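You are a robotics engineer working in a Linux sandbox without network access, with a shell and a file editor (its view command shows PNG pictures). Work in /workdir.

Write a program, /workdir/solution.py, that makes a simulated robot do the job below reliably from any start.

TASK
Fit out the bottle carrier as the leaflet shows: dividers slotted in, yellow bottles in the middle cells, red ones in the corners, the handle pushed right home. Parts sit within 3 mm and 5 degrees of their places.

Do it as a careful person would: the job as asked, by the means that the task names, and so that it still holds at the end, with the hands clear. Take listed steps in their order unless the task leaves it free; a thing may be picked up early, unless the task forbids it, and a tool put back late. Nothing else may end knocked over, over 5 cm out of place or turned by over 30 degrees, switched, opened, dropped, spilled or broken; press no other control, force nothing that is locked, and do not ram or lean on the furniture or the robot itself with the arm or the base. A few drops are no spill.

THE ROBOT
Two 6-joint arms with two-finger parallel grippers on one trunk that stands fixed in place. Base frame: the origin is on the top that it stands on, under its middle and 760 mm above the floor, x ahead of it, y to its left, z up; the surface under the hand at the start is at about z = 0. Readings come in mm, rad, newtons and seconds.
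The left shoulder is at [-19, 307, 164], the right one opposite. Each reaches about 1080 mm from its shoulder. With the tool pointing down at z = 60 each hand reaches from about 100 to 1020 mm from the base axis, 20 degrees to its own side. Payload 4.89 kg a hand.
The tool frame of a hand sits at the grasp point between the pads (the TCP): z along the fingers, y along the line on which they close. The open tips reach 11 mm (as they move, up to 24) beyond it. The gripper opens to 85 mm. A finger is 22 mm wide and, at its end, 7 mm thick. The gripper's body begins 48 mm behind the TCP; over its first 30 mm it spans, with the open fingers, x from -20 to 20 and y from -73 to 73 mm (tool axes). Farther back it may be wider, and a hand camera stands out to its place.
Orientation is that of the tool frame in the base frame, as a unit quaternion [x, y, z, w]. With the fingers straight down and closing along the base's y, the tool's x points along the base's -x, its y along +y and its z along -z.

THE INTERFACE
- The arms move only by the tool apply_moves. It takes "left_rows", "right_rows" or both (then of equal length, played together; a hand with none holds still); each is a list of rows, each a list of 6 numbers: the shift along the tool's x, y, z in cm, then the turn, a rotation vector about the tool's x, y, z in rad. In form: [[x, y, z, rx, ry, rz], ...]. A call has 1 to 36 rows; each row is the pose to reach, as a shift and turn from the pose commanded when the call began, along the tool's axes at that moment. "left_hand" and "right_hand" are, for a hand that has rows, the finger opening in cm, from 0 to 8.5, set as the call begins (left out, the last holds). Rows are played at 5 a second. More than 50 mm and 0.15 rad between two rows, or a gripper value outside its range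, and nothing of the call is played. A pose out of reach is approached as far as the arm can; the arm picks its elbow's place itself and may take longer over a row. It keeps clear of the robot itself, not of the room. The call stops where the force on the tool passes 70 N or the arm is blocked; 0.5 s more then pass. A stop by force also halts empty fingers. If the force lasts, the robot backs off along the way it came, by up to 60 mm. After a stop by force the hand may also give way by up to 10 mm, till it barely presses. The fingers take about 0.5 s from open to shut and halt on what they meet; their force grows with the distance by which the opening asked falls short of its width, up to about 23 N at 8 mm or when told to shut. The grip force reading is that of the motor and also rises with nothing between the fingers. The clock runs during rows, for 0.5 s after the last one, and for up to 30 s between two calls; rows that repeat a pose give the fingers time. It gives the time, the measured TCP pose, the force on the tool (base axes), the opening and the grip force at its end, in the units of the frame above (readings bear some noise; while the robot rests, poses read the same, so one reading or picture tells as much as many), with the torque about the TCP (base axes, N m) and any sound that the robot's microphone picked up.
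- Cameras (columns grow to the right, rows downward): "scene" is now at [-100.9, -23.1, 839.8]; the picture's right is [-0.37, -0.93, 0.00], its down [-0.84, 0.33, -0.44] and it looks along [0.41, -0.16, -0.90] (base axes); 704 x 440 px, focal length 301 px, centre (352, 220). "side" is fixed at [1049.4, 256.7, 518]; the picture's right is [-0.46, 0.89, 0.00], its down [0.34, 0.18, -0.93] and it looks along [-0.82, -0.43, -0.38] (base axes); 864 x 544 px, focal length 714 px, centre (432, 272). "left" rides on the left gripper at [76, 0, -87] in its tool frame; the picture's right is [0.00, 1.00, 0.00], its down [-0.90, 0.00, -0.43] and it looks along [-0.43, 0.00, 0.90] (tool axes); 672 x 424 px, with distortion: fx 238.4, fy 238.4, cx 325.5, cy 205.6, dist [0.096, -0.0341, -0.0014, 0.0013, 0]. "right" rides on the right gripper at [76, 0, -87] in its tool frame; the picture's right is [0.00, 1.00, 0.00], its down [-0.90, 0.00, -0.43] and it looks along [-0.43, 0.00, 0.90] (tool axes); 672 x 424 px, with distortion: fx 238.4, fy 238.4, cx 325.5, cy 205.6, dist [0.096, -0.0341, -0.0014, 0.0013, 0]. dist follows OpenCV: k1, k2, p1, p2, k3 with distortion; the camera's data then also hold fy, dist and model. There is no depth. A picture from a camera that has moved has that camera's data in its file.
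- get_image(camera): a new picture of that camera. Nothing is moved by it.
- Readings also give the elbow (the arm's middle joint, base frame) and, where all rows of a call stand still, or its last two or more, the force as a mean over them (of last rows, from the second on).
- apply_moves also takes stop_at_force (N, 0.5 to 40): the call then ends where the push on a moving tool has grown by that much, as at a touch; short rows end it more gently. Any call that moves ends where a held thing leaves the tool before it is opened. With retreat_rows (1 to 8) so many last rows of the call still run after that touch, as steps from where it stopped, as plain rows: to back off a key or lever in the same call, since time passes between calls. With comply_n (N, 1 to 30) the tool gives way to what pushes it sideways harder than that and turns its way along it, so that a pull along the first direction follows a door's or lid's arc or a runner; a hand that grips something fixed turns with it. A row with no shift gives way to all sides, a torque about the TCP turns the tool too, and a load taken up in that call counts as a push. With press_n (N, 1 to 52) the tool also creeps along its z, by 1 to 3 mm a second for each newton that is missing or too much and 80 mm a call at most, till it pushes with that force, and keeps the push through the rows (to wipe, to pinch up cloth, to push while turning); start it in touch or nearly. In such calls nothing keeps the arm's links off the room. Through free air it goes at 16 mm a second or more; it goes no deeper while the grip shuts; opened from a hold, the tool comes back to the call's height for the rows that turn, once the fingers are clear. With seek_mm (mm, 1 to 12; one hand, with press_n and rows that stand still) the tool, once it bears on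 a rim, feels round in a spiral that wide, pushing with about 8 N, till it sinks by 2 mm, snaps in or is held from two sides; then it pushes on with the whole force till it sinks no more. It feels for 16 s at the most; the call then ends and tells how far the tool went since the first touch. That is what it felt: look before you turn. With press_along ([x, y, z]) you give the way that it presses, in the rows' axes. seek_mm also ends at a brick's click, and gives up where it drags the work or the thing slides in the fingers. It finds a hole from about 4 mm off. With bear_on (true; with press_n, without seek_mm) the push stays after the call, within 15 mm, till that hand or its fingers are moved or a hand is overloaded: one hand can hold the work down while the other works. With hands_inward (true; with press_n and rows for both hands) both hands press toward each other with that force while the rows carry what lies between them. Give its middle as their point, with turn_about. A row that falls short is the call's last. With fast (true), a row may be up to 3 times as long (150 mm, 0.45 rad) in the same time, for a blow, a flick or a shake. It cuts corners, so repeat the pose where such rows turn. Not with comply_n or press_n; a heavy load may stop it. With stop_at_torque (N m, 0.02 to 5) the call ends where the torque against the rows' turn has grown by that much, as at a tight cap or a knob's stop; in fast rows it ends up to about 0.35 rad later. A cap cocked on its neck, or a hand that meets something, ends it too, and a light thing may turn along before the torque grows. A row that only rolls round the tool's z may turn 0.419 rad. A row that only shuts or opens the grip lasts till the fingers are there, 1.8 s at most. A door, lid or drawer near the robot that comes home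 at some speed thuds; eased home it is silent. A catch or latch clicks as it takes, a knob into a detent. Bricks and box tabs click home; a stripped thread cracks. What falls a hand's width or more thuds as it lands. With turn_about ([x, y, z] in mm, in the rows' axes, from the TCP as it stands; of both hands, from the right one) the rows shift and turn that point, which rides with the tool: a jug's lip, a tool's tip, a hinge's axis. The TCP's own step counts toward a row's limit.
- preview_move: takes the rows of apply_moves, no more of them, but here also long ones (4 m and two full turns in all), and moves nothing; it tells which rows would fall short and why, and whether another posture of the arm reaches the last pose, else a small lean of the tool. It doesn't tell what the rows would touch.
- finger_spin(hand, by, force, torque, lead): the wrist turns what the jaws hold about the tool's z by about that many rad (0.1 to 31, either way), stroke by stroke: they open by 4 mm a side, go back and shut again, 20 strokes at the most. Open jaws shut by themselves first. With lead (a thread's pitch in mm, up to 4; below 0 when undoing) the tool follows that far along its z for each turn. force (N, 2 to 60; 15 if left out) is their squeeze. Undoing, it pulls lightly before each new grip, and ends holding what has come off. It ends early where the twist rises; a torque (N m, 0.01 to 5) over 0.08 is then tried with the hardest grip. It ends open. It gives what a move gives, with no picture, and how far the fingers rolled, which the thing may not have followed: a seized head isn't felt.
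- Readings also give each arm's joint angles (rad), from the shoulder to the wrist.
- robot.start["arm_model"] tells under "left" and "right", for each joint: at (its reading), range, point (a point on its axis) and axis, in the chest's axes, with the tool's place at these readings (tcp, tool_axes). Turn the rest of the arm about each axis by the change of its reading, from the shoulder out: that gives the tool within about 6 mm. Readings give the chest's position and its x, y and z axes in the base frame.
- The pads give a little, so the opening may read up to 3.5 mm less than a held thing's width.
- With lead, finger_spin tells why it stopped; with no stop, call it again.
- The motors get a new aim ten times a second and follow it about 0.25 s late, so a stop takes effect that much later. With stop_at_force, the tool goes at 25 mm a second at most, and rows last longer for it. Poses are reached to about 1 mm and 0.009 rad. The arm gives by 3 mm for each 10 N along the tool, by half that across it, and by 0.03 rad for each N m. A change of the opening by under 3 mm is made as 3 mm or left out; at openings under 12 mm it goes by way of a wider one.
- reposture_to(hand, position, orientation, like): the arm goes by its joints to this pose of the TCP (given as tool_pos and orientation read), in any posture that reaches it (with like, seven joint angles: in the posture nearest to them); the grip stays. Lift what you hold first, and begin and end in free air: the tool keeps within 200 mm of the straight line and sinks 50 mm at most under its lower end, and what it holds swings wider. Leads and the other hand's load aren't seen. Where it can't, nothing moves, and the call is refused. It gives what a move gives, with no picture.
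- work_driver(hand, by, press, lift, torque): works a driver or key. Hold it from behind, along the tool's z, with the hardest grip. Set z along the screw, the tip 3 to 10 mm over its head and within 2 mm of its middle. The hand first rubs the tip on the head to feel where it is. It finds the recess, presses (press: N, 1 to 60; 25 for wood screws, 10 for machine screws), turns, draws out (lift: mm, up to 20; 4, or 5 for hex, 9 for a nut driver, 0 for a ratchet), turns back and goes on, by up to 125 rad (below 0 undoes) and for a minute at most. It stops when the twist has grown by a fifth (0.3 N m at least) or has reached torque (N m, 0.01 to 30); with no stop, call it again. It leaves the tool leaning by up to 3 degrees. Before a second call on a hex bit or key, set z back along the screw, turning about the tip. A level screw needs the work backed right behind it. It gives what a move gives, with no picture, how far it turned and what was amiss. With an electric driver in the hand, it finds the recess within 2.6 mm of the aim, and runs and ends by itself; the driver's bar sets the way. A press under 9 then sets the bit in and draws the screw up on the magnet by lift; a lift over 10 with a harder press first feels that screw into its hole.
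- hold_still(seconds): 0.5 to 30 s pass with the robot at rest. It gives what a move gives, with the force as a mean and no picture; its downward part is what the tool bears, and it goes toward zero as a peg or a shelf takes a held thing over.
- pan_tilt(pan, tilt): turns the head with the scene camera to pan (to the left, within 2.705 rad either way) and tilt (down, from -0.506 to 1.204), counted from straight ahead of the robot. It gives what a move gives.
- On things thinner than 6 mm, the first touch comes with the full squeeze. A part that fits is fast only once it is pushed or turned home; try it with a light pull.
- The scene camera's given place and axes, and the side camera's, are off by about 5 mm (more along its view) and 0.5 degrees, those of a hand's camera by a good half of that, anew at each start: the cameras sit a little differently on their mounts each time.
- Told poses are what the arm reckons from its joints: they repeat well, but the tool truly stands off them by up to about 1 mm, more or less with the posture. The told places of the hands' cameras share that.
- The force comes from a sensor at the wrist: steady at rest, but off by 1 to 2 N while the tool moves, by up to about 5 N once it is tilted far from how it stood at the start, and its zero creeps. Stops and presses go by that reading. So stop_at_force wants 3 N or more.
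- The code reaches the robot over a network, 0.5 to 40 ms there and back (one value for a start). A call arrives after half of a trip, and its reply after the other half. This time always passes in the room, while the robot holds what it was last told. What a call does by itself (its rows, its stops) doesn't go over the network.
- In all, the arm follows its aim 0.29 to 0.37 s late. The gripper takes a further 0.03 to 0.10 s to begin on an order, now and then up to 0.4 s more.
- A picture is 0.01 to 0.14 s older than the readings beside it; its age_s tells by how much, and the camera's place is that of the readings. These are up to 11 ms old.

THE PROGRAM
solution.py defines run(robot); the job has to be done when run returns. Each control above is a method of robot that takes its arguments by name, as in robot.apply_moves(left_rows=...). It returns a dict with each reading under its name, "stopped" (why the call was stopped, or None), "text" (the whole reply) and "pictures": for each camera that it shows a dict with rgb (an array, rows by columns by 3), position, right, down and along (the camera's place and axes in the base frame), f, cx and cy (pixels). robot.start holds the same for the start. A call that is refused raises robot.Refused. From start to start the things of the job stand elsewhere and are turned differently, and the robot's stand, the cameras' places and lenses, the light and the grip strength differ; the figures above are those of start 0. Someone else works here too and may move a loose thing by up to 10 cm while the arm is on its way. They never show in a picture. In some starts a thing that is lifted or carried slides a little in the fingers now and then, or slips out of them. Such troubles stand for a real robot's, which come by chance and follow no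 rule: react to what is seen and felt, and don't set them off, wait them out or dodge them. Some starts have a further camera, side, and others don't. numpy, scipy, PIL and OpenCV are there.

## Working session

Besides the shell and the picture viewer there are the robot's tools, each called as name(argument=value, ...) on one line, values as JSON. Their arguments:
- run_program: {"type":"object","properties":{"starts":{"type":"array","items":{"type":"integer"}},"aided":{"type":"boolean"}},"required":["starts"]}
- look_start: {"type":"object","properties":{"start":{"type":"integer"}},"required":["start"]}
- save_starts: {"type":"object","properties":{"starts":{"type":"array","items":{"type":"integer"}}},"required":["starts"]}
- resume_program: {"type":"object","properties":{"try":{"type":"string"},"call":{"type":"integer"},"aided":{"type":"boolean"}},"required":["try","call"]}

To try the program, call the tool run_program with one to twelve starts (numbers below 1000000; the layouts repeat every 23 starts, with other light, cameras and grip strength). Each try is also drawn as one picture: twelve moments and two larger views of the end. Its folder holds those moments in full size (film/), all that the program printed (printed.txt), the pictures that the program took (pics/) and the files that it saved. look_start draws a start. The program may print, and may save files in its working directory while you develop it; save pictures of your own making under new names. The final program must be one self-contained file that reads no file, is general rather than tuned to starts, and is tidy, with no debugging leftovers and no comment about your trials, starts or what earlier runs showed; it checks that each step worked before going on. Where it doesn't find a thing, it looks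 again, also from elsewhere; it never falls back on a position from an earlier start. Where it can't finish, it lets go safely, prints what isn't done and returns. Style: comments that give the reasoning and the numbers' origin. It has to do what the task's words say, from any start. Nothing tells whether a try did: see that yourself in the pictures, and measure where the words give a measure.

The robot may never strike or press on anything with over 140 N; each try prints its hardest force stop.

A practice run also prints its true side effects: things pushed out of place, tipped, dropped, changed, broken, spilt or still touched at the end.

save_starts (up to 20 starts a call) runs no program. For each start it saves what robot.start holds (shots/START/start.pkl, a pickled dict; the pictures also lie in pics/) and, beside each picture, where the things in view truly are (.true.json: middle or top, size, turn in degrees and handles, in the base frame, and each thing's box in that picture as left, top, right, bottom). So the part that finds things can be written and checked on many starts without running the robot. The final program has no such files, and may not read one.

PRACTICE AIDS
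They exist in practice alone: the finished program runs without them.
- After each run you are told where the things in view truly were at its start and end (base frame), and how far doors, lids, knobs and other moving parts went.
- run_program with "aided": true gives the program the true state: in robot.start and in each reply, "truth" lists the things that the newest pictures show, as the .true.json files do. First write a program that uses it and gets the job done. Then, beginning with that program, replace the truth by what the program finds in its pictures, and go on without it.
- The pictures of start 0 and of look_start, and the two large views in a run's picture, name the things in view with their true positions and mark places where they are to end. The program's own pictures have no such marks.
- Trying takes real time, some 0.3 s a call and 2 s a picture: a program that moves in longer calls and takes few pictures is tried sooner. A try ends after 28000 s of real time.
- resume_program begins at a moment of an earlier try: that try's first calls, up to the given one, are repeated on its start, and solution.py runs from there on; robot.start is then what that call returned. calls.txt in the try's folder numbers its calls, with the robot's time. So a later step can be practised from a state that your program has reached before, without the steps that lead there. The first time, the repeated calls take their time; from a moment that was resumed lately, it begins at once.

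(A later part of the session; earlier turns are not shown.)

```bash
cd /workdir; cat src/h_ways.py
```

```text
# ------------------------------------------------------------------ how each part is held and where it goes

CLEAR = END_TOP + 18            # whatever is this high passes over the carrier, the tallest of the things
HOME = END_OUTER - ROD_LENGTH   # where the handle's tip is when its knob meets the end board
# With its tip here the handle's middle of mass, 135 mm back, is in the outer half of the first hole. If it tips
# at all, its tip goes up, away from the bottles' caps.
BALANCED = -31.0
LEVEL = inverse(ON_SIDE)
TIGHT, AMPLE = 2.0, 12.0        # the least clearance accepted, and one beyond which more is no better


def threaded(u):
    """The handle in the line of the two holes, with its tip at u."""
    return shift(u, 0, HOLE_HEIGHT) @ ON_SIDE


# The leaflet's steps, with each part's place in the carrier's frame. Parts come in from its +y side, so far cells go first.
STEPS = [("long", None, shift(0, 0, FLOOR)),
         *(("short", None, shift(u, 0, FLOOR) @ turn(Z, 90)) for u in (CELL / 2, -CELL / 2)),
         *(("bottle", "yellow", shift(0, v, FLOOR)) for v in (-CELL / 2, CELL / 2)),
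         *(("bottle", "red", shift(u, v, FLOOR)) for u in (CELL, -CELL) for v in (-CELL / 2, CELL / 2)),
         ("handle", None, threaded(HOME))]


def across_side(z, lean, back):
    """Grips on a lying turned part at z along its axis, with the TCP short of the axis by back, and the camera on either side."""
    return [LEVEL @ hand_down((z, 0, 0), 0, lean) @ turn(Z, flip) @ shift(0, 0, -back) for flip in (0, 180)]


def across_face(z, width, depth):
    """Grips on either face of a lying divider, on a width centred at z. One corner of each finger tip dips in by depth."""
    return [shift(0, 0, z) @ turn(X, side) @ hand_down((0, 0, SHEET / 2 - depth), 0, lean) @ shift(11, 0, -tip_reach(width))
            for lean in (45, 37, 30) for side in (90, -90)]


def on_face(kind, opening):
    """Tool poses with both finger tips on the middle of a lying divider's face."""
    faces = [shift(0, 0, SHEET_SIZE[kind][1] / 2) @ turn(X, side) for side in (90, -90)]
    return [face @ hand_down((0, 0, SHEET / 2 + tip_reach(opening)), yaw) for yaw in range(0, 360, 45) for face in faces]


def by_corner(kind):
    """Grips on a divider's top corner; first those with the camera uppermost while it stands on its other end."""
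    length, height = SHEET_SIZE[kind]
    return [hand_down((length / 2 - 8, 0, height - 8), 0, lean) @ turn(Z, flip) for flip in (180, 0) for lean in (45, 57, 33)]


# grips: poses of the tool in the part's frame, the best first. spins: turns about its z after which the part is the same.
# The fingers' opening on the way to it, what they read while they hold it (the pads give), and their opening to leave it.
# feel: how far beyond the grip the fingers creep on until they touch, where its depth is too fine for a camera.
Hold = namedtuple("Hold", "grips spins opening width release feel", defaults=[0])
HOLDS = {
    # A divider is held by its top, leaning so that the camera sees both of its ends. The short one is held off
    # its middle, where the finger tips would meet the long one.
    "long": Hold([hand_down((x, 0, 74), 0, lean) for x, lean in ((0, 15), (5, 12), (15, 0))], (0, 180), 35, 6, 16),
    "short": Hold([hand_down((x, 0, 97), 0, lean) for x, lean in ((25, 25), (25, 30))], (0, 180), 35, 6, 16),
    "bottle": Hold([hand_down((0, 0, 163), 0, lean) for lean in (0, 10, -10, 20, -20, 30)], range(-180, 180, 15), 52, 27, 46),
    # By its body, near its middle of mass, and leaning towards the cap: once it is upright the hand still points down a little.
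    "fallen bottle": Hold([grip for z, lean in ((45, 30), (60, 30), (60, 38), (75, 25)) for grip in across_side(z, lean, 8)],
                          (0, 12, -12, 22, -22), 68, 54, 80),
    # A fallen divider is taken by its edges, stood on its end, and from there by its faces onto its foot. The short one
    # is wider than the jaws open, but a finger's corner fits 3.5 mm deep into its slot.
    "fallen long": Hold(across_face(37.5, 75, 4.5), (0, 180), 85, 75, 81, feel=4),
    "fallen short": Hold(across_face(65, 54, 3.5), (0, 180), 60, 54, 60, feel=4),
    **{"upended " + kind: Hold(by_corner(kind), (0, 180), 35, 6, 30) for kind in SHEET_SIZE},
    **{"pressed " + kind: Hold(on_face(kind, 45), (0,), 45, None, 45, feel=4) for kind in SHEET_SIZE},
    # Far enough back that the fingers are still outside the carrier when the handle is balanced in the first hole.
    "handle": Hold([grip for lean in (10, 0, -10, 18) for back in (13, 17) for grip in across_side(160, lean, back)],
                   (0, 8, -8, 16, -16, 26, -26), 36, 15.5, 40),
    # Far enough from the tip that the fingers are clear of the second end board when the handle is home.
    "threaded handle": Hold([grip for lean, back in ((0, 12), (10, 12), (-10, 12), (0, 17)) for grip in across_side(48, lean, back)],
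                            (0, 15, -15), 32, 15.5, 32),
}


def ways_in(kind, seat, height=0):
    """Ways into a seat, as the part's poses in the carrier's frame. The last but one is just inside the opening.

    They begin 20 mm beside the carrier, on the side away from the robot, and at least at this height."""
    if kind == "handle":
        # First alongside the carrier, since from before the hole the hand's camera sees neither hole nor carrier.
        before = threaded(END_OUTER + 15)
        approach = [raised(T, max(height, HOLE_HEIGHT)) for T in (shift(0, 120) @ threaded(-60), shift(0, 50) @ before, before)]
        ways = [distinct([*approach, before, threaded(END_INNER - 10), threaded(BALANCED)])]
    elif kind == "threaded handle":
        ways = [[*map(threaded, (-END_INNER + 15, -END_INNER - 10, HOME))]]
    else:
        # The long divider has only 0.5 mm to spare at each end, so it passes between the tall ends turned a little.
        # A corner bottle keeps 4 mm further from them till it is over its cell.
        asides = {"long": [turn(Z, 20), turn(Z, -20)], "short": [np.eye(4), turn(Z, 12), turn(Z, -12)],
                  "bottle": [shift(-4 * np.sign(seat[0, 3]))]}[kind]
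        low, inside = (113, 65) if kind == "bottle" else (93, 70)   # low is 13 mm over the short dividers, or 11 over the walls
        ways = []
        for aside in asides:
            above = raised(seat @ aside, max(height, low))
            beside = shift(0, HALF_OUTER + 20 - (place_balls(above, PART_BALLS[kind]) @ (0, 1, 0, -1)).min())
            ways.append(distinct([beside @ above, above, raised(above, low), raised(seat, low), raised(seat, inside), seat]))
    return [[T @ turn(Z, spin) for T in way] for way in ways for spin in HOLDS[kind].spins]


def open_ways(kind, seat, frame, others):
    """The ways into a seat that the part itself has room to begin: low ones, or else those over what stands before it."""
    for height in (0, CLEAR):
        ways = [way for way in ways_in(kind, seat, height)
                if clearance(np.vstack([place_balls(frame @ T, PART_BALLS[kind]) for T in straight(*way[:2], 9)]), others) > TIGHT]
        if ways:
            break
    return ways


def lifted(kind, T, above=CLIP_TOP + 16, least=30):
    """A part's pose straight over T, by at least so much, at which all of it is above a height.

    The usual height clears the clips even if the part slides 15 mm down in the fingers."""
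    return shift(0, 0, max(above - lowest(place_balls(T, PART_BALLS[kind])), least)) @ T


def ways_down(kind, spots, attitude=np.eye(4)):
    """Ways to stand a part on any of these spots, in the base frame."""
    ends = [pose(spot) @ turn(Z, spin) @ attitude for spot in spots for spin in range(0, 360, 20)]
    return [[lifted(kind, end), end] for end in ends]


def over(T, least=0):
    """The tool's pose straight above T, and at least so much, at which the finger tips clear everything."""
    return raised(T, max(T[2, 3] + least, CLEAR + 30))


def poised(T, distance=55):
    """The tool's pose so far up from a grip, square to the line on which the fingers close.

    Coming from there, even a rolled hand keeps the part midway between its fingers."""
    return pose(distance * unit(Z - T[2, 1] * T[:3, 1])) @ T


def descent(T):
    """The way down to a grip."""
    return [over(poised(T), 15), poised(T), T]


Plan = namedtuple("Plan", "hand hold way")      # hold: the tool's pose in the part's frame


def merit(body, hand, path, opening, part):
    """The room along a path of tool poses; below TIGHT it won't do.

    Some is taken off for a hand that is rolled sideways, and for an elbow within 39 degrees of straight: a part that
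    slides in the fingers may call for 40 mm more reach."""
    arm = body.arms[hand]
    if not arm.reaches(path, spare=1) or any(close(path[-1], T, (12, 8)) for T in body.shunned):
        return -np.inf
    stretch = max(0.78, *(np.cos(arm.joints(T)[2]) for T in path)) - 0.78
    poses = [T for A, B in zip(path, path[1:]) for T in straight(A, B, int(gap(A, B)[0] / 30) + 2)]
    ground = np.clip(lowest(place_balls(part.pose, PART_BALLS[part.kind])), 0, BOARD_TOP)    # the table or a board
    room = body.room(hand, poses[::-1], opening, but=[part], ground=ground, need=TIGHT)
    return min(room, AMPLE) - 6 * abs(path[-1][2, 1]) - 50 * stretch if room >= TIGHT else -np.inf


def choose(body, hands, part, hold, frame, ways, carried=True):
    """The roomiest plan to take a part and bring it along one of the ways (given in frame), with its score."""
    best, most = None, -np.inf
    for second, hand in enumerate(hands):
        arm = body.arms[hand]
        for rank, grip in enumerate(hold.grips):
            handicap = 2 * second + 0.4 * rank      # in mm of room, for a hand and a grip that are not the first choice
            if most >= AMPLE - 1.5 - handicap:
                break
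            takes = [turn(Z, spin) @ grip for spin in hold.spins]
            takes = [(merit(body, hand, descent(part.pose @ take), hold.opening, part), take) for take in takes]
            takes = [(room, take, arm.joints(part.pose @ take)[5]) for room, take in takes if room > -np.inf]
            puts = [(merit(body, hand, [frame @ T @ grip for T in way], hold.release + 4, part), way) for way in ways if takes]
            puts = [(room, way, arm.joints(frame @ way[0] @ grip)[5]) for room, way in puts if room > -np.inf]
            # Each radian that the wrist has to roll counts as a little less room, and more so with a load.
            pairs = [(min(room, later) - handicap - 0.2 * abs(roll) - 0.5 * abs(roll - then), take, way)
                     for room, take, roll in takes for later, way, then in puts]
            for score, take, way in sorted(pairs, key=lambda pair: -pair[0])[:6]:
                ends = lifted(part.kind, part.pose) @ take, frame @ way[0] @ grip
                if score > most and (not carried or body.route(hand, *ends, hold.width, (part, take), body.parked[OTHER[hand]])):
                    # The way is made to fit the part's own frame, whichever spin it is taken at.
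                    best, most = Plan(hand, take, [T @ grip @ inverse(take) for T in way]), score
    return most, best
```

```bash
cd /workdir; cat -n src/i_job.py | sed -n 1,215p
```

```text
     1	# ------------------------------------------------------------------ the job
     2	
     3	ATTEMPTS = 8
     4	GENTLE, FIRM = 8.0, 20.0        # N; the force sensor is off by up to 5 N while the arm moves
     5	# How far a part may lie otherwise in the fingers, along and about the tool's axes: if it has not slid, if it has,
     6	# and if it has slid far. The flat pads fix three of the six.
     7	SLIDES = [(2, 0.8, 3, 0.5, 3, 0.4), (6, 0.8, 10, 0.5, 8, 0.4), (15, 0.8, 20, 0.5, 20, 0.4)]
     8	# The width of a part's opening beyond its own, which is the stride of a search for it, and how far off (mm, degrees)
     9	# the part may be measured though it is where it should be. Along their axes turned parts are measured badly.
    10	STRIDE = {"long": 1.0, "short": 1.0, "bottle": 2.0, "handle": 4.0}
    11	LEEWAY = {"long": (2.5, 2), "short": (2.5, 2), "bottle": (8, 4), "handle": (6, 4)}
    12	# The tries at one leg of a way: strides aside along the part's x and y, and the force at which it stops. A divider
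    13	# whose corner lands on a wall turns in the fingers from about 6 N on.
    14	TRIES = [(0, 0, 6), (-1, 0, 6), (1, 0, 6), (0, 1, 7), (0, -1, 7), (-2, 0, 7), (2, 0, 7), (0, 0, 12)]
    15	
    16	
    17	def name(kind, colour):
    18	    return f"{kind} divider" if kind in SHEET_SIZE else f"{colour} {kind}" if colour else kind
    19	
    20	
    21	class Job:
    22	    def __init__(self, robot):
    23	        self.body = Body(robot)
    24	        self.scene = Scene(self.body)
    25	        self.origin = None      # where the part in hand was taken from
    26	        self.hold = None        # and how it is held
    27	        self.spots = []         # where bottles have stood: known to be flat
    28	
    29	    # ---------------------------------------------------------- taking a part
    30	
    31	    def hands_for(self, part):
    32	        """The hand on the part's side of the carrier comes first."""
    33	        return HANDS if middle(part)[1] > self.scene.carrier.pose[1, 3] else HANDS[::-1]
    34	
    35	    def reach(self, part, plan, hold):
    36	        """Come down on a part in two stages with a look before each, as it may have been moved."""
    37	        body, hand = self.body, plan.hand
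    38	
    39	        def give_up(reason):
    40	            body.shunned.append(goal)       # another grip gives another view and another way
    41	            raise Mishap(reason)
    42	
    43	        goal = part.pose @ plan.hold
    44	        if body.travel(hand, descent(goal)[0], hold.opening):
    45	            give_up("the hand did not get over it")
    46	        for stage in (poised, partial(poised, distance=hold.feel)):
    47	            if not self.scene.review(hand, part):
    48	                give_up("it is not where it was")
    49	            expected, goal = goal, part.pose @ plan.hold
    50	            if max(gap(expected, goal)) > 15:
    51	                raise Mishap("it has been moved")
    52	            if body.room(hand, [poised(goal, distance) for distance in (0, 25, 55, 90)], hold.opening, but=[part], ground=-5) < 0:
    53	                give_up("something is in the hand's way")
    54	            if body.go(hand, raised(poised(goal), body.aim[hand][2, 3]), stage(goal), touch=GENTLE) and not hold.feel:
    55	                give_up("the fingers met something on their way down")
    56	        if hold.feel:
    57	            body.go(hand, poised(goal, -hold.feel), step=3, touch=5)
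    58	            part.pose = body.tool(hand) @ inverse(plan.hold)
    59	
    60	    def take(self, part, plan, hold):
    61	        self.reach(part, plan, hold)
    62	        self.shut(part, plan, hold)
    63	        if self.move(plan.hand, lifted(part.kind, self.origin), step=12):
    64	            raise Mishap("it caught on something while it was lifted")
    65	
    66	    def shut(self, part, plan, hold):
    67	        self.body.grip(plan.hand, 0)
    68	        if abs(self.body.width(plan.hand) - hold.width) > 3.5:
    69	            raise Mishap("the fingers did not close on it")
    70	        # The fingers centre the part between them, wherever the pictures had it.
    71	        self.body.load[plan.hand], self.origin, self.hold = (part, plan.hold), part.pose, hold
    72	
    73	    # ---------------------------------------------------------- carrying it
    74	
    75	    def check_held(self, hand, trouble):
    76	        if trouble == "lost" or self.body.width(hand) < 2.5:
    77	            self.body.load[hand][0].pose, self.body.load[hand] = self.origin, None
    78	            raise Mishap("it slipped from the fingers")
    79	        return trouble
    80	
    81	    def move(self, hand, *poses, **how):
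    82	        """Bring the part in hand through these poses. Returns as Body.play does."""
    83	        return self.check_held(hand, self.body.go(hand, *(T @ self.body.load[hand][1] for T in poses), **how))
    84	
    85	    def carry(self, hand, where):
    86	        """A bottle that is dropped stays upright up to 360 mm/s, a divider only up to 50, and the handle rolls on.
    87	        So these two go at the 25 mm/s of a guarded move."""
    88	        part, grip = self.body.load[hand]
    89	        if self.check_held(hand, self.body.travel(hand, where @ grip, touch=None if part.kind == "bottle" else FIRM)):
    90	            raise Mishap("it could not be carried over")
    91	
    92	    def held_pose(self, hand):
    93	        return self.body.tool(hand) @ inverse(self.body.load[hand][1])
    94	
    95	    def measure_load(self, hand, view):
    96	        """Find how the part lies in the fingers now; it turns about the middle of the pads."""
    97	        part, tool = self.body.load[hand][0], self.body.tool(hand)
    98	        fit = partial(Fit, [view], part, self.scene.things, pivot=tool @ shift(0, 0, 8))
    99	        best = likelier(fit(SLIDES[0], search=False), fit(SLIDES[1]), 0.05)
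   100	        if not plain(best):
   101	            best = likelier(best, fit(SLIDES[2]), 0.08)
   102	        if seen(best):
   103	            part.pose = best.pose
   104	            self.body.load[hand] = (part, inverse(best.pose) @ tool)
   105	
   106	    def sight(self, hand):
   107	        """Measure the part in hand and the carrier in one picture, so that the camera's own error cancels."""
   108	        view = self.scene.look(hand)
   109	        self.measure_load(hand, view)
   110	        return self.scene.follow(view, self.scene.carrier)
   111	
   112	    def passable(self, hand, way):
   113	        """Whether the hand, as it holds the part now, has the reach and the room for a way."""
   114	        body, (part, grip) = self.body, self.body.load[hand]
   115	        path = [self.scene.carrier.pose @ T @ grip for T in way]
   116	        return body.arms[hand].reaches(path, spare=0.8) and body.room(hand, path, body.width(hand), but=[part]) >= 0
   117	
   118	    def arrive(self, hand, way):
   119	        """Bring the part to where its way begins, following the carrier if it has been moved.
   120	
   121	        Returns the way, spun about the part's axis if that or a slide in the fingers has made it necessary."""
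   122	        carrier = self.scene.carrier
   123	        for _ in range(4):
   124	            expected = carrier.pose
   125	            self.carry(hand, expected @ way[0])
   126	            found = self.sight(hand)
   127	            if not found:
   128	                self.move(hand, shift(0, 0, 100) @ expected @ way[0])
   129	                found = self.sight(hand)
   130	            for spin in sorted(self.hold.spins, key=abs):
   131	                spun = [T @ turn(Z, spin) for T in way]
   132	                if self.passable(hand, spun):
   133	                    break
   134	            else:
   135	                raise Mishap("its way has become too tight")
   136	            way = spun
   137	            if found and not spin and max(gap(expected, carrier.pose)) < 6:
   138	                return way
   139	        raise Mishap("the carrier is not where it was")
   140	
   141	    def leg(self, hand, start, goal, home):
   142	        """One leg of a way, checked by sight. If the part is stopped short, it is drawn back and tried a little aside.
   143	
   144	        A leg that brings the part home is firmer, and creeps on past its goal until it meets the stop.
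   145	        Returns the step aside with which it got through."""
   146	        part, carrier = self.body.load[hand][0], self.scene.carrier
   147	        stations = straight(start, goal, 41)
   148	        past = pose((LEEWAY[part.kind][0] + 2) * unit((goal - start)[:3, 3])) @ goal
   149	        for attempt, (x, y, force) in enumerate(TRIES):
   150	            frame, aside = carrier.pose, shift(STRIDE[part.kind] * x, STRIDE[part.kind] * y)
   151	            if attempt:
   152	                self.move(hand, frame @ start @ aside, touch=FIRM, twist=4)
   153	            stopped = self.move(hand, frame @ start @ aside, frame @ goal @ aside, touch=force * (1 + home), twist=4)
   154	            if home:
   155	                stopped = stopped or self.move(hand, frame @ past @ aside, step=2, touch=GENTLE)
   156	                # A stop at the right depth tells more than a picture, in which little of a sunken part shows.
   157	                if stopped and close(self.held_pose(hand), frame @ goal @ aside, LEEWAY[part.kind]):
   158	                    return aside
   159	            if stopped == "short":
   160	                raise Mishap("its way has become too tight")
   161	            # A touch may have pushed the carrier. From before the handle's hole only the head sees enough of it.
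   162	            if not self.sight(hand) and stopped and not self.scene.follow(self.scene.look("scene"), carrier):
   163	                raise Mishap("the carrier is not where it was")
   164	            if max(gap(frame, carrier.pose)) > 15:
   165	                raise Mishap("the carrier has been moved")
   166	            if close(part.pose, carrier.pose @ goal @ aside, LEEWAY[part.kind]):
   167	                return aside
   168	            reached = min(stations, key=lambda T: sum(gap(carrier.pose @ T, part.pose)))
   169	            start = next(T for T in stations if sum(gap(T, reached)) < 14)
   170	        raise Mishap("it did not go into its opening")
   171	
   172	    def advance(self, hand, way, home):
   173	        """Along a way in the carrier's frame; if that fails, out again along it."""
   174	        for k in range(1, len(way)):
   175	            frame = self.scene.carrier.pose
   176	            try:
   177	                aside = self.leg(hand, way[k - 1], way[k], home and k == len(way) - 1)
   178	                way = [T @ aside for T in way]
   179	            except Mishap:
   180	                if self.body.load[hand]:
   181	                    self.move(hand, *(frame @ T for T in way[k - 1::-1]), touch=FIRM, twist=4)
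   182	                raise
   183	
   184	    # ---------------------------------------------------------- letting go of it
   185	
   186	    def release(self, hand):
   187	        part = self.body.load[hand][0]
   188	        part.pose, self.body.load[hand] = self.held_pose(hand), None
   189	        self.body.grip(hand, self.hold.release)
   190	
   191	    def rise(self, hand):
   192	        self.body.go(hand, over(self.body.aim[hand], 30), step=25)
   193	
   194	    def set_down(self, hand, where):
   195	        """Lower the part in hand onto a free spot, and let go of it once it rests on something."""
   196	        self.carry(hand, lifted(self.body.load[hand][0].kind, where))
   197	        for height in (25, -8):
   198	            self.measure_load(hand, self.scene.look(hand))
   199	            if self.move(hand, raised(where, self.held_pose(hand)[2, 3]), shift(0, 0, height) @ where, touch=GENTLE):
   200	                break
   201	        self.release(hand)
   202	        # Off the part the way the fingers came onto it, then back along them: a leaning hand must not brush it as it rises.
   203	        off = pose(10 * (where @ inverse(self.origin))[:3, 2]) @ self.body.aim[hand]
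   204	        self.body.go(hand, off, off @ shift(0, 0, -50), step=20)
   205	        self.rise(hand)
   206	
   207	    def let_go(self):
   208	        """Put back whatever is in a hand, or else down where the hand is, and lift both hands clear."""
   209	        for hand in HANDS:
   210	            for back in (True, False):
   211	                try:
   212	                    if self.body.load[hand]:
   213	                        here = self.held_pose(hand)
   214	                        self.move(hand, lifted(self.body.load[hand][0].kind, here, CLEAR, 0), step=20)
   215	                        self.set_down(hand, self.origin if back else raised(here, self.origin[2, 3]))
```

```bash
cd /workdir; cat -n src/i_job.py | sed -n 215,420p
```

```text
   215	                        self.set_down(hand, self.origin if back else raised(here, self.origin[2, 3]))
   216	                except Mishap as mishap:
   217	                    print(f"While putting a part back: {mishap}.")
   218	            if self.body.tool(hand)[2, 3] < CLEAR + 25 and not self.body.load[hand]:
   219	                self.body.grip(hand, min(self.body.width(hand) + 15, 85))
   220	                self.rise(hand)
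   221	
   222	    # ---------------------------------------------------------- the steps
   223	
   224	    def no_room(self, purpose):
   225	        """With no other grip left, those that have failed before get another chance."""
   226	        self.body.shunned.clear()
   227	        return Mishap(f"there is no room to {purpose}")
   228	
   229	    def turn_over(self, part, hold, ways):
   230	        """Take a part and set it down at the end of one of the ways. Tells whether there was room to do so."""
   231	        others = [thing for thing in self.body.things if thing is not part]
   232	        ways = [way for way in ways if clearance(place_balls(way[-1], PART_BALLS[part.kind]), others) > 15]
   233	        _, plan = choose(self.body, self.hands_for(part), part, hold, np.eye(4), ways)
   234	        if plan:
   235	            self.take(part, plan, hold)
   236	            self.set_down(plan.hand, plan.way[-1])
   237	        return bool(plan)
   238	
   239	    def drag(self, part, spot):
   240	        """Slide a lying divider to a spot under two finger tips, which hold it better than the table does."""
   241	        hold, across = HOLDS["pressed " + part.kind], pose(spot - middle(part) * (1, 1, 0))
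   242	        _, plan = choose(self.body, self.hands_for(part), part, hold, np.eye(4), [[part.pose, across @ part.pose]], carried=False)
   243	        if plan:
   244	            self.reach(part, plan, hold)
   245	            pressed = shift(0, 0, -1.5) @ self.body.tool(plan.hand)     # about 5 N, by the arm's give
   246	            self.body.go(plan.hand, pressed, across @ pressed, step=8)
   247	            part.pose = across @ part.pose
   248	            self.rise(plan.hand)
   249	        return bool(plan)
   250	
   251	    def stand_up(self, part):
   252	        """Put a fallen part back on its foot: before the carrier, or a bottle also where another one stood."""
   253	        spots = list(place(raised(self.scene.carrier.pose, 0), [(0, 165, 0), (60, 165, 0), (-60, 165, 0)]))
   254	        if part.kind == "bottle":
   255	            return self.turn_over(part, HOLDS["fallen bottle"], ways_down("bottle", self.spots + spots))
   256	        (length, height), upended = SHEET_SIZE[part.kind], HOLDS["upended " + part.kind]
   257	        ways = [way for way in ways_down(part.kind, spots, shift(height / 2, 0, length / 2) @ turn(Y, -90))
   258	                if any(merit(self.body, hand, descent(way[-1] @ grip), upended.opening, part) > 8
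   259	                       for hand in HANDS for grip in upended.grips)]
   260	        upend = partial(self.turn_over, part, HOLDS["fallen " + part.kind], ways)
   261	        if not (on_end(part) or upend() or (self.drag(part, spots[0]) and upend())):
   262	            return False
   263	        return self.turn_over(part, upended, ways_down(part.kind, spots))
   264	
   265	    def pick(self, kind, colour, seat):
   266	        """The handiest loose part of its sort, and a plan to bring it to its seat."""
   267	        carrier = self.scene.carrier
   268	        parts = [part for part in self.scene.loose() if (part.kind, part.colour) == (kind, colour)]
   269	        if not parts:
   270	            raise Mishap("it was not found")
   271	        if kind != "handle" and not any(map(upright, parts)) and not self.stand_up(parts[0]):
   272	            raise self.no_room("stand it up")
   273	        most, best = -np.inf, None
   274	        for part in sorted(parts, key=lambda part: -middle(part)[0]):     # the front row first, which frees the way for the rest
   275	            if most < AMPLE - 6 and (kind == "handle" or upright(part)):
   276	                ways = open_ways(kind, seat, carrier.pose, [thing for thing in self.body.things if thing is not part])
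   277	                score, plan = choose(self.body, self.hands_for(part), part, HOLDS[kind], carrier.pose, ways)
   278	                if score > most:
   279	                    most, best = score, (part, plan)
   280	        if not best:
   281	            raise self.no_room("take it and bring it to its place")
   282	        return best
   283	
   284	    def put_in(self, kind, colour, seat):
   285	        """Bring a part into its seat, or the handle half way. Returns the hand that did it."""
   286	        part, plan = self.pick(kind, colour, seat)
   287	        self.take(part, plan, HOLDS[kind])
   288	        if kind == "bottle":
   289	            self.spots.append(self.origin[:3, 3])
   290	        self.advance(plan.hand, self.arrive(plan.hand, plan.way), home=kind != "handle")
   291	        self.release(plan.hand)
   292	        self.rise(plan.hand)
   293	        self.body.things.remove(part)
   294	        return plan.hand
   295	
   296	    def press(self, hand, spot, force):
   297	        """Press on a spot with shut fingers. Tells how far above it they came to rest, or None if there is no room."""
   298	        body = self.body
   299	        pads = [spot @ hand_down((0, 0, tip_reach(0)), yaw) for yaw in range(0, 360, 30)]
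   300	        pads = [T for T in pads if body.room(hand, [shift(0, 0, z) @ T for z in (10, 60, 140)], 0) > 5]
   301	        pad = min(pads, key=lambda T: abs(body.arms[hand].joints(T)[5] - body.joints(hand)[5]), default=None)
   302	        if pad is None or body.travel(hand, over(pad), 0):
   303	            return None
   304	        body.go(hand, shift(0, 0, -6) @ pad, touch=force)
   305	        height = body.tool(hand)[2, 3] - pad[2, 3]
   306	        self.rise(hand)
   307	        return height
   308	
   309	    def press_down(self, hand, kind, seat):
   310	        """Feel for a divider's top in its middle. One that is wedged too high is pressed at both ends, which frees it."""
   311	        length, height = SHEET_SIZE[kind]
   312	        for share, force in ((0, 12), (0.35, 25), (-0.35, 25), (0, 30)):
   313	            # The carrier stands on the table, whose height the arm knows better than any camera.
   314	            high = self.press(hand, raised(self.scene.carrier.pose, 0) @ seat @ shift(share * length, 0, height), force)
   315	            if share == 0 and high is not None and high < 2:
   316	                return high > -3
   317	        raise Mishap("it is stuck above its place")
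   318	
   319	    def overlooks(self):
   320	        """Tool poses high over the carrier: across it, and along it with the camera over the place of the handle's knob."""
   321	        where = self.scene.carrier.pose
   322	        return [hand_down(place(where, (u, 0, 300)), heading(where[:3, 0]) + yaw, 10) for u, yaw in ((15, 90), (50, 180))]
   323	
   324	    def push_home(self, hand):
   325	        """Take the half-threaded handle again inside the carrier, and push it through the second hole up to its knob.
   326	
   327	        Tells whether it was found in the first hole."""
   328	        body, scene, hold = self.body, self.scene, HOLDS["threaded handle"]
   329	        views = scene.look_from(hand, self.overlooks())
   330	        if not views or not scene.follow(views[0], scene.carrier):
   331	            raise Mishap("the carrier is not where it was")
   332	        # It may have tipped in the hole, whose play allows 10 degrees, and after a mishap it may be anywhere along it.
   333	        hole = scene.carrier.pose @ shift((END_INNER + END_OUTER) / 2, 0, HOLE_HEIGHT)
   334	        fits = [Fit(views, Thing("handle", scene.carrier.pose @ threaded(u)), scene.things, (20, 1, 1, 0, 11, 11), hole)
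   335	                for u in (BALANCED + 40, BALANCED, BALANCED - 40, HOME + 10)]
   336	        # Its wood shows little against the carrier's, but the knob's green leaves no doubt.
   337	        fits = [fit for fit in fits if any(shows_colour(view, fit.thing, fit.pose) for view in views)]
   338	        if not fits:
   339	            return False
   340	        fit = max(fits, key=lambda fit: fit.support)
   341	        part, tip = Thing("handle", fit.pose), place(inverse(scene.carrier.pose), fit.pose[:3, 3])[0]
   342	        _, plan = choose(body, [hand], part, hold, scene.carrier.pose, ways_in("threaded handle", None), carried=False)
   343	        if not plan:
   344	            raise self.no_room("take it again")
   345	        goal = part.pose @ plan.hold
   346	        if body.travel(hand, poised(goal, 70), hold.opening) or body.go(hand, goal, touch=GENTLE):
   347	            body.shunned.append(goal)
   348	            raise Mishap("the fingers met something on their way down")
   349	        self.shut(part, plan, hold)
   350	        level = shift(max(tip, HOME + 2) - plan.way[0][0, 3]) @ plan.way[0]
   351	        try:
   352	            self.advance(hand, [level, *(T for T in plan.way if T[0, 3] < level[0, 3])], home=True)
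   353	        finally:
   354	            if body.load[hand]:
   355	                self.release(hand)
   356	                self.rise(hand)
   357	        return True
   358	
   359	    def shows(self, hand, part):
   360	        """Whether a part is seen in its seat: from where the hand is, or else from over the carrier."""
   361	        scene, seat = self.scene, inverse(self.scene.carrier.pose) @ part.pose
   362	        for T in (None, *self.overlooks()):
   363	            if T is None or not self.body.travel(hand, T):
   364	                view = scene.look(hand)
   365	                scene.follow(view, scene.carrier)
   366	                part.pose = scene.carrier.pose @ seat
   367	                fit = Fit([view], part, scene.things, (5, 5, 5, 0, 0, 0), pose(middle(part)))
   368	                # The task allows 3 mm. A bottle's cell keeps it within that, but it is measured about 1.5 mm worse.
   369	                near = np.linalg.norm((fit.pose - part.pose)[:2, 3]) < (4.5 if part.kind == "bottle" else 3)
   370	                if near and seen(fit) and shows_colour(view, part, fit.pose):
   371	                    return True
   372	        return False
   373	
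   374	    def settle(self, hand, kind, colour, seat):
   375	        """Finish a part that is in or on its seat, and check it. Tells whether it is in its place now."""
   376	        part = Thing(kind, self.scene.carrier.pose @ seat, colour)
   377	        if kind in SHEET_SIZE:
   378	            there = self.press_down(hand, kind, seat)
   379	        else:
   380	            there = (kind == "bottle" or self.push_home(hand)) and self.shows(hand, part)
   381	        if there:
   382	            self.scene.things.append(part)
   383	            self.scene.seats[part] = seat
   384	        return there
   385	
   386	    def step(self, steps):
   387	        """Do the first of these steps. Returns the index of the one that got done."""
   388	        kind, colour, seat = steps[0]
   389	        for attempt in range(ATTEMPTS):
   390	            try:
   391	                # A part that is gone after a mishap may have dropped into its seat, or into another one for its sort.
   392	                for index, step in enumerate(steps):
   393	                    if attempt and step[:2] == (kind, colour) and self.scene.missing(kind, colour) and self.settle("left", *step):
   394	                        return index
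   395	                if self.settle(self.put_in(kind, colour, seat), kind, colour, seat):
   396	                    return 0
   397	                raise Mishap("it is not in its place")
   398	            except (Mishap, self.body.robot.Refused) as mishap:
   399	                print(f"The {name(kind, colour)}: {mishap}. Looking again.")
   400	            self.let_go()
   401	            self.scene.survey()
   402	        raise Stuck(f"the {name(kind, colour)} could not be put in")
   403	
   404	
   405	def run(robot):
   406	    job = Job(robot)
   407	    left = list(STEPS)
   408	    try:
   409	        job.scene.survey(first=True)
   410	        while left:
   411	            left.pop(job.step(left))
   412	        for hand in HANDS:
   413	            job.body.park(hand)
   414	    except (Stuck, robot.Refused) as trouble:
   415	        print(f"Stopped: {trouble}.")
   416	        job.let_go()
   417	    print("Not done: " + ", ".join(name(*step[:2]) for step in left) + "." if left else "The carrier is fitted out.")
```

```bash
cd /workdir; sed -n 42,56p src/e_vision.py; echo ------; cat dev/build.py; echo -----; ls dev; echo ----; cat dev/t_deep.py; echo ----; cat dev/t_fall.py; echo ----; cat dev/t_seat.py
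```

```text
        self.distortion = picture.get("dist", np.zeros(5))
        self.blockers = blockers

    @cached_property
    def votes(self):
        """Edge votes for a coarse and for a fine search, as bytes to spare memory."""
        votes = edge_votes(self.rgb)
        return [np.rint(127 * soften(votes, blur)).astype(np.int8) for blur in (2.0, 0.7)]

    def pixels(self, points, camera=None):
        camera = self.pose if camera is None else camera
        local = (points - camera[:3, 3]) @ camera[:3, :3]
        x, y = (local[..., k] / np.maximum(local[..., 2], 1e-3) for k in (0, 1))
        k1, k2, p1, p2, k3 = self.distortion
        r2 = np.minimum(x * x + y * y, 2.6)     # beyond the picture's corners the polynomial would fold back
------
import glob,sys
s='\n\n'.join(open(f).read().rstrip('\n')+'\n' for f in sorted(glob.glob('/workdir/src/[a-z]_*.py')))
for extra in sys.argv[1:]: s+='\n\n'+open(f'/workdir/dev/{extra}.py').read()
open('/workdir/solution.py','w').write(s); compile(s,'solution.py','exec'); print(len(s.split('\n')),'lines')
-----
base0.py
brief.sh
build.py
dbg.py
e.py
e1.py
e2.py
e3.py
e4.py
e5.py
e6.py
exp1.py
exp2.py
exp3.py
f1.txt
f2.txt
fake.py
fakerun.py
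geo.py
lg.sh
lib.py
m.png
m2.png
q.py
reach.py
resume.py
show.py
state.py
sub.py
survey.py
t_bh.py
t_bot.py
t_cal.py
t_cal2.py
t_cal3.py
t_cal4.py
t_car.py
t_deep.py
t_dims.py
t_disc.py
t_fall.py
t_fall2.py
t_find.py
t_h.py
t_hand.py
t_head.py
t_hh.py
t_hl.py
t_k.py
t_lie.py
t_lie2.py
t_mask.py
t_out.py
t_post.py
t_prof.py
t_ring.py
t_rod.py
t_seat.py
t_sh.py
t_sl.py
t_strip.py
t_sup.py
t_thr.py
t_tilt.py
t_tol.py
t_tol2.py
t_tol3.py
t_x.py
tail.py
truth.py
v.py
v2.py
v3.py
x_bias.py
x_drop.py
x_flat.py
x_go.py
x_reach.py
x_short.py
----
from fakerun import *
def rooms(kind,grip,k):
    out=[]
    for n in (0,3,12):
        job=JOBS[n]; b=job.body; C=job.scene.carrier.pose
        saved=[(t,t.pose) for t in b.things]
        if kind=='short':
            t=[t for t in b.things if t.kind=='long'][0]; t.pose=C@STEPS[0][2]
            if k==2: t=[t for t in b.things if t.kind=='short'][0]; t.pose=C@STEPS[1][2]
        part=[t for t in b.things if t.kind==kind][-1]; hold=HOLDS[kind]
        take=max(merit(b,'left',descent(part.pose@turn(Z,s)@grip),hold.opening,part) for s in (0,180))
        put=[merit(b,'left',[C@T@grip for T in way],hold.release+4,part) for way in ways_in(kind,STEPS[k][2])]
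        out.append(f"{take:.1f}|"+','.join(f"{p:.1f}" for p in put if p>-9))
        for t,p in saved: t.pose=p
    return '  '.join(out)
JOBS={}
for n in (0,3,12): JOBS[n]=Job(Fake(n)); JOBS[n].scene.survey(first=True)
for x,z,lean in [(0,74,15),(0,66,15),(0,64,15),(-5,64,15),(0,64,12),(0,64,10),(5,64,12),(0,62,12),(15,64,0),(10,64,5)]:
    print('long',x,z,lean,rooms('long',hand_down((x,0,z),0,lean),0))
for x,z,lean in [(25,97,25),(25,92,25),(28,88,25),(30,86,25),(32,86,25),(32,86,20),(30,86,20),(28,86,15),(30,84,20),(33,84,25),(35,84,30),(26,85,10),(28,85,15),(22,85,0)]:
    for k in (1,2): print('short',x,z,lean,k,rooms('short',hand_down((x,0,z),0,lean),k))
----
from fakerun import *
rng=np.random.default_rng(int(sys.argv[1]))
for k in range(int(sys.argv[2])):
    n=int(rng.choice([0,8,12,3])); f=Fake(n); job=Job(f); job.scene.survey(first=True); b=job.body; C=job.scene.carrier.pose
    kind=['long','short'][int(rng.random()<.65)]
    if kind=='short':
        t=[t for t in b.things if t.kind=='long'][0]; t.pose=C@STEPS[0][2]; job.scene.seats[t]=STEPS[0][2]
        t=[t for t in b.things if t.kind=='short'][0]; t.pose=C@STEPS[1][2]; job.scene.seats[t]=STEPS[1][2]
    part=[t for t in job.scene.loose() if t.kind==kind][0]
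    while True:
        x,y=rng.uniform(330,440),C[1,3]+rng.uniform(-70,110); yaw=(0 if kind=='short' else 90)+rng.normal()*20+180*rng.integers(2)
        part.pose=pose((x,y,3+14*(y>C[1,3]+150)))@turn(Z,yaw)@turn(X,-90)@shift(0,0,-SHEET_SIZE[kind][1]/2)
        if clearance(place_balls(part.pose,PART_BALLS[kind]),[t for t in b.things if t is not part])>5: break
    LOG.clear(); t=time.time(); t0=f.t
    try: job.put_in(kind,None,STEPS[0 if kind=='long' else 2][2]); r='ok'
    except (Mishap,Stuck) as e: r=str(e)
    print(n,kind,round(x),round(y-C[1,3]),round(yaw),*LOG,r,'cpu',round(time.time()-t),'t',round(f.t-t0),flush=True)
----
from lib import *
import re
rows=[]
for run in sorted(glob.glob('/workdir/runs/'+(sys.argv[1] if len(sys.argv)>1 else '03[168]')+'*')):
    P=sorted(glob.glob(run+'/*shows.pkl'))
    if not P or 'fitted out' not in open(run+'/printed.txt').read(): continue
    T=[t for f in P[-3:] for t in (load(f)['truth'] or [])]
    last={}
    for f in P[-2:]:
        tr=load(f)['truth'] or []
    c=[t for t in tr if t['name']=='bottle carrier']; L=[t for t in tr if 'long' in t['name']]
    if not c: print(run,'no carrier'); continue
    C=pose((*c[0]['centre'][:2],0))@turn(Z,c[0]['yaw'])
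    out=[]
    for t in tr:
        if 'small' in t['name']:
            p=place(inverse(C),t['centre'])[:2]; n=np.array([66*np.rint(p[0]/66),33*np.sign(p[1])]); out.append((tuple(n),p-n)); rows.append((*n,*(p-n)))
    print(os.path.basename(run),c[0]['centre'],c[0]['yaw'],' '.join(f"{d[0]:+.0f},{d[1]:+.0f}" for n,d in sorted(out,key=lambda o:o[0])))
R=np.array(rows)
for u in(-66,0,66):
    for v in(-33,33):
        m=R[(R[:,0]==u)&(R[:,1]==v)][:,2:]; print(u,v,len(m),m.mean(0),m.std(0),np.linalg.norm(m,axis=1).max().round(1))
```

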